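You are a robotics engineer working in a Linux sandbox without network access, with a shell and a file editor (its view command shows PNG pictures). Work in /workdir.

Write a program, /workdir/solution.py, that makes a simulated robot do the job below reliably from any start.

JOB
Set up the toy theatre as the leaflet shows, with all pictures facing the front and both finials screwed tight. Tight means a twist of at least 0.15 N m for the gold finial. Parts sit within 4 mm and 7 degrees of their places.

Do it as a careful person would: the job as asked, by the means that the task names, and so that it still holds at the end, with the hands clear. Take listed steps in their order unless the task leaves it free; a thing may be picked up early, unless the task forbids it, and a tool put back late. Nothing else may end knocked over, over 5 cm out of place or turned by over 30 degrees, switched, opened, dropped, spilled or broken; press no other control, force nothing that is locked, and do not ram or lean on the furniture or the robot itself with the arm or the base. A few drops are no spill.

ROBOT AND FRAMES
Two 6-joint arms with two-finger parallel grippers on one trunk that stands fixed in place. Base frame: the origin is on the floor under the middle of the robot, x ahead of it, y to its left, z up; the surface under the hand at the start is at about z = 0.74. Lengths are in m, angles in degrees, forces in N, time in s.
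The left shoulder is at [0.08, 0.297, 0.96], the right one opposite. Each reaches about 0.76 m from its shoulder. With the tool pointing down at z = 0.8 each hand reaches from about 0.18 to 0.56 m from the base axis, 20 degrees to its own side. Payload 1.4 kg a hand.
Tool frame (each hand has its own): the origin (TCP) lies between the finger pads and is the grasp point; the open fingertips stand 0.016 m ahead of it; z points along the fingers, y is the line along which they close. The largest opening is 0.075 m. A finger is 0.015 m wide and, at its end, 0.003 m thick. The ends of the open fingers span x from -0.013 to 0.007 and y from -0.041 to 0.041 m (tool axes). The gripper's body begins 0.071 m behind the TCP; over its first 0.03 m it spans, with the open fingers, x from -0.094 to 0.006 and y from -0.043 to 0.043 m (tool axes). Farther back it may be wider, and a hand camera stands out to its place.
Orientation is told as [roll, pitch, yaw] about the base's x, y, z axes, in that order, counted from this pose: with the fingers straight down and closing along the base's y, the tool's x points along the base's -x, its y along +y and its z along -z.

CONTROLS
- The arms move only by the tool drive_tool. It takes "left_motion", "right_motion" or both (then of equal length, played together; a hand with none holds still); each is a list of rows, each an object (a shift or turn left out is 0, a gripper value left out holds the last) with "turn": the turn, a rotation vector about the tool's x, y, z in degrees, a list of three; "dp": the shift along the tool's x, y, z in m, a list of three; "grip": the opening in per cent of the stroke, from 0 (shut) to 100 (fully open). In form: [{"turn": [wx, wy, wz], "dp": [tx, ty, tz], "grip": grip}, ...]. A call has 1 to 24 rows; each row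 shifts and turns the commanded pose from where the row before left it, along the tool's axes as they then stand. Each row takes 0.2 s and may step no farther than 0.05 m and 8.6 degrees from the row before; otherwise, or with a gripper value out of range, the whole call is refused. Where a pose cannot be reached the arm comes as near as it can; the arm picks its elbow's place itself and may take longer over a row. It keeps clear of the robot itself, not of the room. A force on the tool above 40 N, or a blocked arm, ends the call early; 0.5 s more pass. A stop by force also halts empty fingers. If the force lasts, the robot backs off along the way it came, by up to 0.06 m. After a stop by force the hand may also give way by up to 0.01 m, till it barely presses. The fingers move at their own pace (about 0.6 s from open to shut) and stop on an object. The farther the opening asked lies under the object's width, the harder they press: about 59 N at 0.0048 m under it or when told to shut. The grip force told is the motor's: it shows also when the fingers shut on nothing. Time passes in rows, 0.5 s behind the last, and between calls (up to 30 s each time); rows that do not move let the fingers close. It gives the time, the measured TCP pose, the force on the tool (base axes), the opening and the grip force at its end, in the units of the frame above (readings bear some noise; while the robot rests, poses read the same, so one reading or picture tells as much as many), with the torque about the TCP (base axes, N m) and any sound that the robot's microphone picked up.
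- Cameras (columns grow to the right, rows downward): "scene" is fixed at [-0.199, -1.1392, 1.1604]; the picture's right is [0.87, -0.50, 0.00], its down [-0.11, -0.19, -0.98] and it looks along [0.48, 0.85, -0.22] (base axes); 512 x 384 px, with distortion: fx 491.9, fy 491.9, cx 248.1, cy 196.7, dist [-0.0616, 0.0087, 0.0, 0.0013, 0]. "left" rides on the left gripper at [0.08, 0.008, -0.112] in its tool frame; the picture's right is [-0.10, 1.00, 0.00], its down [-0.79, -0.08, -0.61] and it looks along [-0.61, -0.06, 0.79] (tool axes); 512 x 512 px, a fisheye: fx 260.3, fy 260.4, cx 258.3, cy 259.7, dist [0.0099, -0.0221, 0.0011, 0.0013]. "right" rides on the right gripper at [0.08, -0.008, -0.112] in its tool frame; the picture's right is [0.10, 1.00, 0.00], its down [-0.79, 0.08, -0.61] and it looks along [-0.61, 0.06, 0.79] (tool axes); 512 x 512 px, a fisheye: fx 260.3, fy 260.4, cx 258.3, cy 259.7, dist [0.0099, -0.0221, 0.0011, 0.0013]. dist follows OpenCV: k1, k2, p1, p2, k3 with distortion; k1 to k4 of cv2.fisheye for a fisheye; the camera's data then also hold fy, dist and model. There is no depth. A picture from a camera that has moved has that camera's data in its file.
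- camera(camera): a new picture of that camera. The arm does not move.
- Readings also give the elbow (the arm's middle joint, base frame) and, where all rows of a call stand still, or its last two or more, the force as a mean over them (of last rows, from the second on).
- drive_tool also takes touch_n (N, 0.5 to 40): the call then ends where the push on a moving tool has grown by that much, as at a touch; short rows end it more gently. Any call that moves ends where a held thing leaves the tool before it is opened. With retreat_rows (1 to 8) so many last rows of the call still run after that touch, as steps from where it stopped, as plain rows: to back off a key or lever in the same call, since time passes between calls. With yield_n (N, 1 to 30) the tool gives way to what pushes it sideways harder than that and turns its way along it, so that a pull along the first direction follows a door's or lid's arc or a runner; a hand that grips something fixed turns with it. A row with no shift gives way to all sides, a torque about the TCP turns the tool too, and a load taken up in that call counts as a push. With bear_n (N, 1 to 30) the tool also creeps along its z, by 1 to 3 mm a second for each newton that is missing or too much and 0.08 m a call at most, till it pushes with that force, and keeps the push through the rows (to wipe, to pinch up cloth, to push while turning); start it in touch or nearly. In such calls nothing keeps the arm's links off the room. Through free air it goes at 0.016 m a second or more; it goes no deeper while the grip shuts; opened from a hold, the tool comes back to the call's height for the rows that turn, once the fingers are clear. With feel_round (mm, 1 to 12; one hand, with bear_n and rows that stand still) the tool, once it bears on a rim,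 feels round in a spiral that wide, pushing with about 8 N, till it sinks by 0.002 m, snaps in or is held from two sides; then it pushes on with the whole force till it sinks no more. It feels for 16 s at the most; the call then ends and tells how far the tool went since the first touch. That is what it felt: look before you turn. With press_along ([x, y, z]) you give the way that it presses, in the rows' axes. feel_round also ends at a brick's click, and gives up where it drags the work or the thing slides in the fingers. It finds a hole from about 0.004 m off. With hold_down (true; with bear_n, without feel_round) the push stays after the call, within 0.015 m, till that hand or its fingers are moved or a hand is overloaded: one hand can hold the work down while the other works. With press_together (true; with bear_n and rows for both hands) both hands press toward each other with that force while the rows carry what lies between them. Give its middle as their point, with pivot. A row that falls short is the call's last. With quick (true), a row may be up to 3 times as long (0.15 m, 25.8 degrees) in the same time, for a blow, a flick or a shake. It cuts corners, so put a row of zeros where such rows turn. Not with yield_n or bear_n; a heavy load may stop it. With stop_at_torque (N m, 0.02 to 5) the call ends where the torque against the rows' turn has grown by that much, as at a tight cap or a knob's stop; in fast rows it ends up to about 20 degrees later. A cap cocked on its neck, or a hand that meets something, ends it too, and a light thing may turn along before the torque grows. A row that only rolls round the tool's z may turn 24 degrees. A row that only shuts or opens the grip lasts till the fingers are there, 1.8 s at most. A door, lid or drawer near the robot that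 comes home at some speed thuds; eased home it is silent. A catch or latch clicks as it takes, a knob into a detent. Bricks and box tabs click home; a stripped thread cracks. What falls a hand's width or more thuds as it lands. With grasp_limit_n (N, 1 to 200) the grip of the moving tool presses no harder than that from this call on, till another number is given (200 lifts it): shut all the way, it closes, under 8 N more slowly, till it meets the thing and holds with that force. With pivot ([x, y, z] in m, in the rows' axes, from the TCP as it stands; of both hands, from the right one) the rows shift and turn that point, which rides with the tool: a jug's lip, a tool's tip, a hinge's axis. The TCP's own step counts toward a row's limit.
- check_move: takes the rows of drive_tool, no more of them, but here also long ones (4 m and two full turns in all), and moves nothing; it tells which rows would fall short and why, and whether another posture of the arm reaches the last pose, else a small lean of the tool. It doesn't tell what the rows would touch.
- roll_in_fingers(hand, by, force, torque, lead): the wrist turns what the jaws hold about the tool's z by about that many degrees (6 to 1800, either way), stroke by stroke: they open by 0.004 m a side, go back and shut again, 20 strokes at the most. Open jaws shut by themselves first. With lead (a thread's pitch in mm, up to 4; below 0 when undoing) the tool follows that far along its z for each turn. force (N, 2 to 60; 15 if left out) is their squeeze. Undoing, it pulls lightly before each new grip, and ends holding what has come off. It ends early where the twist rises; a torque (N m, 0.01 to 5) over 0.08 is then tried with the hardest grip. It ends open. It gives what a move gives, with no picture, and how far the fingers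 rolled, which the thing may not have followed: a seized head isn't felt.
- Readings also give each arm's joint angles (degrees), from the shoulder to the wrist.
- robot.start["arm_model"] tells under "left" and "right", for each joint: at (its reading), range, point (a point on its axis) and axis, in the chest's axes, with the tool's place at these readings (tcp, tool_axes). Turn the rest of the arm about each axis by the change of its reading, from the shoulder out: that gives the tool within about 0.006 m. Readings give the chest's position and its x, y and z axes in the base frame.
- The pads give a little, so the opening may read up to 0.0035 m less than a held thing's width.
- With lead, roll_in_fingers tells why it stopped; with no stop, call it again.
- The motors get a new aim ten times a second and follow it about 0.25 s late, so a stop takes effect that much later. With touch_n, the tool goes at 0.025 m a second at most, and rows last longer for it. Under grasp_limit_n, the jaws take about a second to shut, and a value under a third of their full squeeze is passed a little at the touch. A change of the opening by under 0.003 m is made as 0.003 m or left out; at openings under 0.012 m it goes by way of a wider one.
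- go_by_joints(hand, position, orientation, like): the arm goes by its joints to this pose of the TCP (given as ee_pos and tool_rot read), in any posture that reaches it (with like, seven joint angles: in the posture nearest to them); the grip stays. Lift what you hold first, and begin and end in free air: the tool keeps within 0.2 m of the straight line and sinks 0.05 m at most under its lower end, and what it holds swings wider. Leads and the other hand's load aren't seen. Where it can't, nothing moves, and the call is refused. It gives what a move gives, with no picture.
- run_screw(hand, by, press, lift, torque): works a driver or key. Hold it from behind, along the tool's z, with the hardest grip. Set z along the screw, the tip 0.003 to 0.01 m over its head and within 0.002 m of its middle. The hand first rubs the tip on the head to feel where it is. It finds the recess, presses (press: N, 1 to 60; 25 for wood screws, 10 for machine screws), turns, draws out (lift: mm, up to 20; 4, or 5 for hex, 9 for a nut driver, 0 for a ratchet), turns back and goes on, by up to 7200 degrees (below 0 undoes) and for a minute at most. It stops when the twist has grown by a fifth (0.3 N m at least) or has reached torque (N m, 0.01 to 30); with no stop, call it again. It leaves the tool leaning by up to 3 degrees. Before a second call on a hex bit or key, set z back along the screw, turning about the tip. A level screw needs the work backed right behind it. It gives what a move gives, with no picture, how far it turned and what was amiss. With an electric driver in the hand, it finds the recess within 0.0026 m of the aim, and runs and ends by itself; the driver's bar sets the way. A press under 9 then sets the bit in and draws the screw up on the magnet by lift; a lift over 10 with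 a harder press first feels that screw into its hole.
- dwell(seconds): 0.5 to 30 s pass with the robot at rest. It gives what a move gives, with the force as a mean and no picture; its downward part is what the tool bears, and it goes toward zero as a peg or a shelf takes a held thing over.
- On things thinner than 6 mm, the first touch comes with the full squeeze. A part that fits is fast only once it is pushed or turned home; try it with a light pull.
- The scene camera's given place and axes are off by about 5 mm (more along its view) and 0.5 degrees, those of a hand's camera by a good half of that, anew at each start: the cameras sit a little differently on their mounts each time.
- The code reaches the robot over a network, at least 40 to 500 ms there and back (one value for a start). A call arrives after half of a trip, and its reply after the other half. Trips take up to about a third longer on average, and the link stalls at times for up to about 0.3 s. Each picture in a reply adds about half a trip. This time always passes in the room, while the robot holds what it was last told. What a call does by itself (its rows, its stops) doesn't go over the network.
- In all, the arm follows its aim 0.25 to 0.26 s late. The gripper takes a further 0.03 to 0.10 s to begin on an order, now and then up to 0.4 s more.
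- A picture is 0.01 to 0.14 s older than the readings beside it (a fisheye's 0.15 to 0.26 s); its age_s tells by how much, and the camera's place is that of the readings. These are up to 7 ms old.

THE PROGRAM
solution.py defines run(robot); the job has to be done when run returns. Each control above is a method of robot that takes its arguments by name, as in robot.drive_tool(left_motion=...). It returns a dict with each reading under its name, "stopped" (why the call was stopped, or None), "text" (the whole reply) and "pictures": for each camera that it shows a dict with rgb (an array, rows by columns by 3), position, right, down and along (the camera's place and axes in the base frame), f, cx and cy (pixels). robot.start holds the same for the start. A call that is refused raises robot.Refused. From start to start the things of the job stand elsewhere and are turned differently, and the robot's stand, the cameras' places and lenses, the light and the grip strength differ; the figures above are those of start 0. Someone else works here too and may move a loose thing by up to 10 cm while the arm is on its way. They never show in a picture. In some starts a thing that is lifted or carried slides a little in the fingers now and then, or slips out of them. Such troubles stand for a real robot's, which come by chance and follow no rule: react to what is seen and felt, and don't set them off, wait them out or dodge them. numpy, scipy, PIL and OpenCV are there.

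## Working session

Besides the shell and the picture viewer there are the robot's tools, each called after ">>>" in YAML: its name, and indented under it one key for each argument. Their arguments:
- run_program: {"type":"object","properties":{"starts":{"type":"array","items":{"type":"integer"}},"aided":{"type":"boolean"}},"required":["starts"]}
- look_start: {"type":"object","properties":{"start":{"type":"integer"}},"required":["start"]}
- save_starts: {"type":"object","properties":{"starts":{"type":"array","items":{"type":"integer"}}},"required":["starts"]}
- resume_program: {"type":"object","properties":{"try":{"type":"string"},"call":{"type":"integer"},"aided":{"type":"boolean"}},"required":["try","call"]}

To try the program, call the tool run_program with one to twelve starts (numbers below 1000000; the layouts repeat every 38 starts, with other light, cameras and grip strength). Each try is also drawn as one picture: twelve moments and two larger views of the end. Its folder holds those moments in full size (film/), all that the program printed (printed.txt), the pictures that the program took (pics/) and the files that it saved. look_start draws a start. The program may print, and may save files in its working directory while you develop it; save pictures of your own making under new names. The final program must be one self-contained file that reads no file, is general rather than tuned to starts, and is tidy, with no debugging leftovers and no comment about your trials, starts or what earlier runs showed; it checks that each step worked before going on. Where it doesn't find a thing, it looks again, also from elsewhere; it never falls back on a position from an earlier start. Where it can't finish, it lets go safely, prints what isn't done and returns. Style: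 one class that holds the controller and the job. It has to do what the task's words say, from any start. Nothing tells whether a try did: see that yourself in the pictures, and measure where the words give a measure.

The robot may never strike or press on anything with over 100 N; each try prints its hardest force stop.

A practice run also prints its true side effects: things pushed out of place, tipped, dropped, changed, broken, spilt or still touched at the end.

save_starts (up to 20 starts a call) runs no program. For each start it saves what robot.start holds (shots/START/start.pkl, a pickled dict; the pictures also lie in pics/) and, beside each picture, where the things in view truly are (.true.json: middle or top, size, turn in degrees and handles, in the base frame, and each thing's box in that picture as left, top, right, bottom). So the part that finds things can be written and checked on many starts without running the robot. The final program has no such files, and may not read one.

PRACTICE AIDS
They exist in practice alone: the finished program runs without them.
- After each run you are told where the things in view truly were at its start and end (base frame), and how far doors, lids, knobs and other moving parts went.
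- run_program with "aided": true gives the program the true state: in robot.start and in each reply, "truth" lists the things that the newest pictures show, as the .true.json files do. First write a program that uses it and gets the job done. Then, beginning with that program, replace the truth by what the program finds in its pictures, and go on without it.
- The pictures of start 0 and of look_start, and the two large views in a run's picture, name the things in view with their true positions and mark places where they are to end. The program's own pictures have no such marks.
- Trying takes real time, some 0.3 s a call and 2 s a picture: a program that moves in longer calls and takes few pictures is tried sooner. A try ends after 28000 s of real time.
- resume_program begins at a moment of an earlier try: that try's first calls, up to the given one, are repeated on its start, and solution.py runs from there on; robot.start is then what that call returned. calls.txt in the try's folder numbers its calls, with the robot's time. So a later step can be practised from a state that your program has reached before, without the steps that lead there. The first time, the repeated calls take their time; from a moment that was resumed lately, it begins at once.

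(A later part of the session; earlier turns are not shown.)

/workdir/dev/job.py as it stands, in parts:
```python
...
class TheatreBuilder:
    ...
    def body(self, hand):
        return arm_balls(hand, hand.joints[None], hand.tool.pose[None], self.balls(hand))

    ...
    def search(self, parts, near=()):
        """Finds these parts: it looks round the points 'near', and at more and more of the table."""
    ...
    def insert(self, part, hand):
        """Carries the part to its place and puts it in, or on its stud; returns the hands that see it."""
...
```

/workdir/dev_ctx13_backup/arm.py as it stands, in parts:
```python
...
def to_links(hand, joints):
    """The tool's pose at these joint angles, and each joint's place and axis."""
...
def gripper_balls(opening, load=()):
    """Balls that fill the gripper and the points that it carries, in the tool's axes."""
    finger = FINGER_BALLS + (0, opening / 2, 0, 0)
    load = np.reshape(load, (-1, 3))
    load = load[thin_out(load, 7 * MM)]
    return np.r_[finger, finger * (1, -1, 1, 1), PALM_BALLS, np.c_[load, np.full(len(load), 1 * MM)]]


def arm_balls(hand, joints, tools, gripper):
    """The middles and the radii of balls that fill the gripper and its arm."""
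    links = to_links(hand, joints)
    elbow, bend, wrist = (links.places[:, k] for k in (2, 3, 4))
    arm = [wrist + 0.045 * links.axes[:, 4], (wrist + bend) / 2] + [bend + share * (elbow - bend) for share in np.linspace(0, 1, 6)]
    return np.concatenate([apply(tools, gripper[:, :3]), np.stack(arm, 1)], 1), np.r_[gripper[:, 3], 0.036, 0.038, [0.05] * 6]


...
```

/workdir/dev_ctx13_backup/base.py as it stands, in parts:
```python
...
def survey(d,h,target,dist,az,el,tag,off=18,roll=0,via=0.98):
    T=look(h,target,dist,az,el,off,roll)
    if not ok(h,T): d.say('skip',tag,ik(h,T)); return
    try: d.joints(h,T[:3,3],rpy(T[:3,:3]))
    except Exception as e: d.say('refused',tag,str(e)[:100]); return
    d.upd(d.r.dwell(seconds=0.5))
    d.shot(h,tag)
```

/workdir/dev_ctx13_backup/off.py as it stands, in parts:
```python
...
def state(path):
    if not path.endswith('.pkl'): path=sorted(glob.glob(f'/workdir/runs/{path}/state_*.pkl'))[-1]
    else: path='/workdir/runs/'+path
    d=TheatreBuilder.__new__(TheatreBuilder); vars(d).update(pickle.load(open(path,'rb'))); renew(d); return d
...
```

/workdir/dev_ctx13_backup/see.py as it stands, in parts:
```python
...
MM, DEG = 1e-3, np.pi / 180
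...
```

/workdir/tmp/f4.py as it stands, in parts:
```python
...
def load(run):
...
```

>>> run_program:
  starts: [2]

```text
start 2: the program ran to its end; ended at 70 s after 361 calls; force stops 0; side effects: none; picture: runs/042_start2/film.png
truly, at the start (base frame, m): flower bank cutout middle [0.383, 0.27, 0.765], turned -90.0 degrees; creature cutout middle [0.437, 0.269, 0.796], turned -90.0 degrees; oak tree cutout middle [0.493, 0.32, 0.804], turned -90.0 degrees; pine tree cutout middle [0.493, 0.22, 0.8], turned -90.0 degrees; tower cutout middle [0.49, -0.265, 0.81], turned -90.0 degrees; mountain cutout middle [0.551, 0.27, 0.791], turned -90.0 degrees; night sky cutout middle [0.609, 0.27, 0.815], turned -90.0 degrees; left curtain post middle [0.392, -0.086, 0.754], turned -130.0 degrees; right curtain post middle [0.566, -0.336, 0.754], turned 61.0 degrees; theatre arch middle [0.495, -0.15, 0.774], turned -180.0 degrees; gold finial middle [0.4, -0.215, 0.759], turned -90.0 degrees; gold finial middle [0.4, -0.295, 0.759], turned -90.0 degrees; theatre parts board middle [0.495, 0.02, 0.752], turned -90.0 degrees; theatre stage middle [0.52, 0.02, 0.755], turned -90.0 degrees; folded red t-shirt middle [0.65, -0.515, 0.771], turned -89.0 degrees; folded red t-shirt middle [0.66, -0.511, 0.75], turned -91.0 degrees
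truly, at the end (base frame, m): flower bank cutout middle [0.383, 0.27, 0.765], turned -90.0 degrees; creature cutout middle [0.437, 0.269, 0.796], turned -90.0 degrees; oak tree cutout middle [0.493, 0.32, 0.804], turned -90.0 degrees; pine tree cutout middle [0.493, 0.22, 0.8], turned -90.0 degrees; tower cutout middle [0.49, -0.265, 0.81], turned -90.0 degrees; mountain cutout middle [0.551, 0.27, 0.791], turned -90.0 degrees; night sky cutout middle [0.609, 0.27, 0.815], turned -90.0 degrees; left curtain post middle [0.392, -0.086, 0.754], turned -130.0 degrees; right curtain post middle [0.566, -0.336, 0.754], turned 61.0 degrees; theatre arch middle [0.495, -0.15, 0.774], turned -180.0 degrees; gold finial middle [0.4, -0.215, 0.759], turned -90.0 degrees; gold finial middle [0.4, -0.295, 0.759], turned -90.0 degrees; theatre parts board middle [0.495, 0.02, 0.752], turned -90.0 degrees; theatre stage middle [0.52, 0.02, 0.755], turned -90.0 degrees; folded red t-shirt middle [0.65, -0.515, 0.771], turned -89.0 degrees
real 95s
```

```bash
cd /workdir; tail -32 runs/042_start2/log.txt | sed 's/  */ /g' | cut -c1-190; python - <<'E'
import pickle,re,collections
S=pickle.load(open('runs/042_start2/survey.pkl','rb'))
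print(collections.Counter(re.sub(r'[\d.]+','',(re.search(r'row \d+: ([^;]*)',t) or [0,t[:40]])[1]) for _,_,t in S))
print([t for _,_,t in S if 'body' in t][0][:900])
E
```

```text
#10 < move left [ 350. 200. 1000.] 0.02 -> None 1.6s F[-3.8 1.2 -2.2] w0.0 err[-1.9 0.7 1.9 0. -0.5 0. ]
#11 < move left [300. 250. 960.] 0.02 -> None 2.6s F[-1.3 0.1 -0.6] w0.0 err[ 0.9 -0.3 0.7 -0.2 -0.4 0.2]
#12 < move left [330. 50. 980.] 0.02 -> None 2.4s F[-1. 1.1 -0.6] w0.0 err[-1.6 0.9 -0.7 -0. 0.3 0.1]
corrupt
#13 < move left [300. 100. 970.] 0.02 -> None 1.0s F[ 1.6 -1.5 1.3] w0.0 err[ 9.6 -9.7 10.7 1.4 -0. 1.6]
#14 < move left [ 350. 200. 1000.] 0.02 -> None 1.6s F[-1.4 0.2 -0.1] w0.0 err[ 3.7 -8.6 14.4 1.6 0.5 1.7]
#15 < move left [300. 250. 960.] 0.02 -> None 2.7s F[-2. 0.8 -1. ] w0.0 err[ 4.8 -8.5 16.3 1.2 0. 2. ]
#16 < move left [330. 50. 980.] 0.02 -> None 2.5s F[-1.1 0.6 -0.7] w0.0 err[10.6 -6.9 6.9 1.6 0.3 1.8]
time: 59.6
left_ee_pos: [0.3324, 0.0451, 0.9867]
left_tool_rot: [1.5, 0.6, 8.1]
left_wrist_force: [0.1, 0.0, 0.8]
left_ft_torque: [0.0, 0.01, 0.02]
left_width: 0.0
left_grip_force: 34.9
left_joint angles: [38.5, 32.0, 0.0, 62.0, 87.5, 90.6, 46.6]
left_elbow: [0.1849, 0.201, 1.184]
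right_ee_pos: [0.2826, -0.3643, 0.9691]
right_tool_rot: [-0.2, -2.6, 0.4]
right_wrist_force: [0.0, 0.3, 0.0]
right_ft_torque: [0.01, 0.01, -0.06]
right_width: 0.0
right_grip_force: 39.8
right_joint angles: [-13.8, -1.9, 0.0, 108.5, 70.8, 89.5, -14.1]
right_elbow: [0.0709, -0.303, 1.224]
chest position: [-0.0, -0.0, 0.96]
chest axes: [[1.0, 0.0, 0.0], [0.0, 1.0, 0.0], [0.0, 0.0, 1.0]] 0.7000000000000028 [-0.4 0.1 -0. 0.1 0. 0. ]
#18 < move left [300. 100. 970.] 0.02 -> None 1.2s F[ 2.6 -1.6 0.6] w0.0 err[-0.1 0.5 -0.4 -0. -0.1 0.2]
#19 < move left [ 350. 200. 1000.] 0.02 -> None 1.3s F[-1.8 0.9 -1.2] w0.0 err[-1.4 -0.3 2.6 -0.3 -0.4 0.1]
#20 < move left [300. 250. 960.] 0.02 -> None 2.5s F[ 0.9 -0.3 0.5] w0.0 err[ 0.3 1.1 0. -0.1 -0.2 0.1]
#21 < move left [330. 50. 980.] 0.02 -> None 2.4s F[-1.6 1.1 -0.3] w0.0 err[-0.2 0.1 -0.7 -0.1 0.2 0. ]
== checkpoint 21 end t=69.9
Counter({'every row is in reach': 203, "the arm would meet the robot's body": 135, 'the arm would meet the other arm': 2})
left hand would fall short: row 23, 24 (row 23: the arm would meet the robot's body; short by 0.008 m and 1.0 degrees; no clear posture reaches the last pose from here)
```

```bash
cd /workdir; cat > tmp/y2.py <<'E'
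import sys,pickle,re; sys.path.insert(0,'/workdir/dev')
from off import *
import __main__; __main__.Thing=Thing
np.set_printoptions(precision=0,suppress=True,linewidth=200)
d=state('042_start2/state_021.pkl'); S=pickle.load(open('runs/042_start2/survey.pkl','rb'))
B=[];OK=[]
g=gripper_balls(0)
for name,way,t in S:
    h=d.left if name=='left' else d.right
    m,r=arm_balls(h,way,to_links(h,way).tool,g); m=m*(1,h.side,1)
    if 'body' in t:
        k=int(re.search(r'\(row (\d+)',t)[1]); short=float(re.search(r'short by ([\d.]+)',t)[1]); B.append((m[k],short,way[k])); OK.append(m[:max(k-1,1)])
    elif 'every' in t: OK.append(m)
OK=np.concatenate(OK)
def gap(m,a=0.12,b=0.93): return (np.maximum(m[...,0]-a,m[...,2]-b)-r)
rows=[]
for m,short,j in B:
    G=gap(m); k=G.argmin(); rows.append((G[k]*1e3,short*1e3,k-len(r),m[k]*1e3,r[k]*1e3,j/DEG))
rows.sort(key=lambda x:-x[0])
for x in rows[:40:2]+rows[40::8]: print(f'{x[0]:.0f} short {x[1]:.0f} ball {x[2]}',x[3],f'r{x[4]:.0f}',x[5])
print('ok gaps',np.percentile(gap(OK).min(1)*1e3,[0,0.5,1,2,5]))
pickle.dump((B,OK,r),open('tmp/body.pkl','wb'))
E
python tmp/y2.py
```

```text
52 short 10 ball -98 [185. 367. 993.] r13 [ 39. -38. 138.  61. -24. -20.]
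49 short 10 ball -24 [183. 289. 969.] r14 [  4. -18. 139.  63.   4. -10.]
46 short 5 ball -93 [107. 143. 978.] r2 [ 53. -68. 144.  55.  14. -18.]
40 short 6 ball -142 [162. 262. 828.] r2 [ 11.  55. 110.  80.   4.  -4.]
39 short 4 ball -10 [177. 326. 857.] r18 [-14.   3. 148.  29. -58. -53.]
35 short 4 ball -6 [ 205.  130. 1004.] r50 [-50.  14. 146. -16.  27.  69.]
33 short 4 ball -44 [167. -32. 856.] r14 [-69.  44.  90.  70.  18. -47.]
31 short 7 ball -94 [163. -60. 852.] r13 [ 62.  50.  84.  66.  24. 103.]
30 short 4 ball -17 [ 182. -174.  966.] r32 [ 76.  57.  61.  59. -21.  60.]
29 short 4 ball -40 [163. 268. 865.] r14 [-13.  10. 149.  42. -22. 103.]
28 short 4 ball -44 [ 162. -105.  877.] r14 [-73.  51.  70.  65.  12. -85.]
28 short 4 ball -44 [162. 429. 820.] r14 [-49.  26. 139.  45.  24. -54.]
26 short 7 ball -10 [164. 170. 907.] r18 [ 17.  25. 134.  55. -11. -63.]
25 short 5 ball -9 [163.  22. 859.] r18 [ 69.  27. 116.  10. -31. -14.]
24 short 4 ball -90 [ 124. -166.  956.] r2 [-99.  29.  85.  41.  39. -45.]
24 short 11 ball -10 [  97. -131.  972.] r18 [-71.  59.  47.  78.  -5.  51.]
21 short 7 ball -24 [155. 228. 873.] r14 [-33.   2. 150.  36.  -8. -45.]
20 short 7 ball -20 [154. 410. 935.] r14 [ 45.  -2. 136.  64. -17. -15.]
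19 short 11 ball -93 [128. 182. 951.] r2 [-64. -49. 138.  65.   3.  -3.]
18 short 11 ball -24 [ 152. -138.  864.] r14 [-73.  40.  94.  17.  -8. -13.]
17 short 6 ball -9 [155.  80. 915.] r18 [-43.  47. 107.  83.  11.  66.]
13 short 5 ball -93 [135. 292. 910.] r2 [-38.  18. 132.  81.  19.   7.]
7 short 10 ball -24 [141. 161. 919.] r14 [ 37. -14. 151.  40.  12. -96.]
5 short 4 ball -93 [127.   3. 864.] r2 [ 62.  26. 102.  63.  13. -63.]
2 short 7 ball -29 [136. 332. 941.] r14 [-35. -23. 150.  64.  24. -24.]
-5 short 13 ball -20 [129. 279. 934.] r14 [ 42.   7. 147.  66. -24.  30.]
-8 short 6 ball -9 [130. 452. 905.] r18 [ 42.  47. 118.  76. -25. -47.]
-13 short 4 ball -10 [ 125. -162.  925.] r18 [ 65.  47.  88.  37.  18. -97.]
-19 short 5 ball -40 [115. 241. 900.] r14 [  6. -44. 168.  45.  17. 109.]
-25 short 12 ball -10 [113.   3. 857.] r18 [-80.  42.  96.  38.  43.  21.]
-34 short 4 ball -94 [ 76. 203. 908.] r13 [-91. -14. 148.  75.  25. -75.]
-49 short 8 ball -10 [ 89. 100. 890.] r18 [-68.   9. 135.  17.  12.  25.]
ok gaps [-142.  -33.  -22.   -9.    7.]
```

```bash
cd /workdir; cat > tmp/y3.py <<'E'
import pickle,numpy as np
B,OK,r=pickle.load(open('tmp/body.pkl','rb')); Bm=np.array([b[0] for b in B]); J=np.array([b[2] for b in B])
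def gap(m,a,b,R,top):
    t=np.maximum(m[...,0]-a,m[...,2]-b)
    s=np.maximum(np.hypot(m[...,0]-0.07,np.abs(m[...,1])-0.3)-R,m[...,2]-top)
    s[...,-4:]=1
    return (np.minimum(t,s)-r).min(-1)
for a in (0.12,0.135,0.145,0.155,0.165):
  for b in (0.93,0.96,0.98):
    for R,top in ((0,0),(0.1,1.05)):
        g=gap(Bm,a,b,R,top); o=gap(OK,a,b,R,top); print(a,b,R,'missed',(g>0.003).sum(),(g>0.015).sum(),'of',len(g),'rejected',(o<0.003).sum(),'of',len(o))
E
python tmp/y3.py | awk 'NR%1==0'; cat dev/off.py; cat tmp/x3.py
```

```text
0.12 0.93 0 missed 70 44 of 135 rejected 305 of 7519
0.12 0.93 0.1 missed 44 23 of 135 rejected 1102 of 7519
0.12 0.96 0 missed 53 37 of 135 rejected 522 of 7519
0.12 0.96 0.1 missed 34 19 of 135 rejected 1253 of 7519
0.12 0.98 0 missed 47 25 of 135 rejected 701 of 7519
0.12 0.98 0.1 missed 32 14 of 135 rejected 1386 of 7519
0.135 0.93 0 missed 45 20 of 135 rejected 471 of 7519
0.135 0.93 0.1 missed 27 9 of 135 rejected 1220 of 7519
0.135 0.96 0 missed 35 16 of 135 rejected 765 of 7519
0.135 0.96 0.1 missed 22 8 of 135 rejected 1423 of 7519
0.135 0.98 0 missed 29 11 of 135 rejected 1023 of 7519
0.135 0.98 0.1 missed 19 6 of 135 rejected 1615 of 7519
0.145 0.93 0 missed 30 10 of 135 rejected 648 of 7519
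0.145 0.93 0.1 missed 18 3 of 135 rejected 1340 of 7519
0.145 0.96 0 missed 20 6 of 135 rejected 1012 of 7519
0.145 0.96 0.1 missed 12 1 of 135 rejected 1586 of 7519
0.145 0.98 0 missed 16 3 of 135 rejected 1315 of 7519
0.145 0.98 0.1 missed 10 1 of 135 rejected 1813 of 7519
0.155 0.93 0 missed 15 6 of 135 rejected 891 of 7519
0.155 0.93 0.1 missed 5 0 of 135 rejected 1503 of 7519
0.155 0.96 0 missed 9 4 of 135 rejected 1345 of 7519
0.155 0.96 0.1 missed 2 0 of 135 rejected 1808 of 7519
0.155 0.98 0 missed 7 1 of 135 rejected 1660 of 7519
0.155 0.98 0.1 missed 2 0 of 135 rejected 2053 of 7519
0.165 0.93 0 missed 7 6 of 135 rejected 1236 of 7519
0.165 0.93 0.1 missed 0 0 of 135 rejected 1758 of 7519
0.165 0.96 0 missed 5 3 of 135 rejected 1769 of 7519
0.165 0.96 0.1 missed 0 0 of 135 rejected 2118 of 7519
0.165 0.98 0 missed 3 0 of 135 rejected 2135 of 7519
0.165 0.98 0.1 missed 0 0 of 135 rejected 2409 of 7519
import sys,pickle,glob,time; sys.path.insert(0,'/workdir/dev')
from job import *
import job
np.set_printoptions(precision=1,suppress=True,linewidth=200)
def state(path):
    if not path.endswith('.pkl'): path=sorted(glob.glob(f'/workdir/runs/{path}/state_*.pkl'))[-1]
    else: path='/workdir/runs/'+path
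    d=TheatreBuilder.__new__(TheatreBuilder); vars(d).update(pickle.load(open(path,'rb'))); renew(d); return d
def put(h,T,opening=None):
    h.joints=joints_for(h,T)[0]; h.tool.pose=true_tool(h,h.joints); h.read=h.aim=to_links(h,h.joints).tool
    if opening is not None:
        h.opening=opening
        for f,s in zip(h.fingers,(1,-1)): f.pose=pose(s*opening/2*Y)
def hold(d,p,H):
    p.parent,p.pose=H.hand.tool,inverse(H.pose); H.hand.held=p; H.hand.width=H.width; put(H.hand,H.hand.tool.pose,H.width)
def fake_travel(d):
    def travel(h,g):
        ok=d.route(h,g) is not None
        if ok: put(h,g)
        else: print('   no route')
        return ok
    d.travel=travel
def renew(d):
    fresh = make_parts(); d.P = {p.name: p for p in d.parts}; d.parts = [d.P[f.name] for f in fresh]
    for f, p in zip(fresh, d.parts):
        for k, v in vars(f).items():
            if k not in ('parent', 'pose', 'done') or not hasattr(p, k): setattr(p, k, [d.P[x.name] for x in v] if k == 'bearers' else v)
        p.grips = make_grips(p)
    if not hasattr(d, 'leaflet'): d.leaflet = Thing(pose=pose((0.165, -0.05, -0.024)), half_width=0.34, evidence=60)
    if d.table.parent is not None:
        d.table.parent, d.table.pose = None, d.board.pose
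        for p in d.parts: p.done = p.parent is d.stage
        for h in d.hands: h.squeeze = h.twist = 0
import sys; sys.path.insert(0,'/workdir/dev')
from off import *
import __main__; __main__.Thing=Thing
run=sys.argv[1]; d=state(f'{run}/state_{sys.argv[2]}.pkl')
L,C=pickle.load(open(f'/workdir/runs/{run}/record.pkl','rb'))
h=d.right
tw=d.P['tower']
for n in (429,459,474,488):
    l=[x for x in L if x['n']==n][0]; S=l['poses']['stage']
    T=inverse(S)@l['tool']; fin=inverse(S)@l['poses']['right finial']
    print(n,'tool',T[:3,3]*1e3,'z',T[:3,2].round(2)*10,'fin',fin[:3,3]*1e3,'open',l['opening'])
    for op in (0.023,0.036):
        g=gripper_balls(op); c=pose(fin[:3,3]*(1,1,0)); out=[]
        for name in ('tower','pine tree','arch'):
            tree=cKDTree(apply(d.P[name].place,d.P[name].model.skin))
            gaps=np.array([tree.query(apply(c@turned(-a*DEG*Z)@inverse(c)@T,g[:,:3]))[0]-g[:,3] for a in range(0,240,6)])
            k,b=np.unravel_index(gaps.argmin(),gaps.shape); out.append(f'{name} {gaps.min()*1e3:.1f} at {k*6} ball {g[b]*1e3}')
        print('   ',op,*out)
```

```bash
cd /workdir && ls && wc -l dev/*.py
```

```text
build.py
dev
dev_ctx10_backup
dev_ctx11_backup
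dev_ctx12_backup
dev_ctx13_backup
dev_ctx7_backup
dev_ctx9_backup
dev_old
pics
runs
shots
solution.py
start0
tmp
   242 dev/arm.py
    98 dev/base.py
    23 dev/dbg.py
   155 dev/find.py
   114 dev/harness.py
  1141 dev/job.py
   149 dev/kit.py
    50 dev/mfit.py
    33 dev/off.py
   125 dev/plan.py
    34 dev/quick.py
    21 dev/replay.py
   409 dev/see.py
     9 dev/truth.py
    50 dev/vis.py
  2653 total
```

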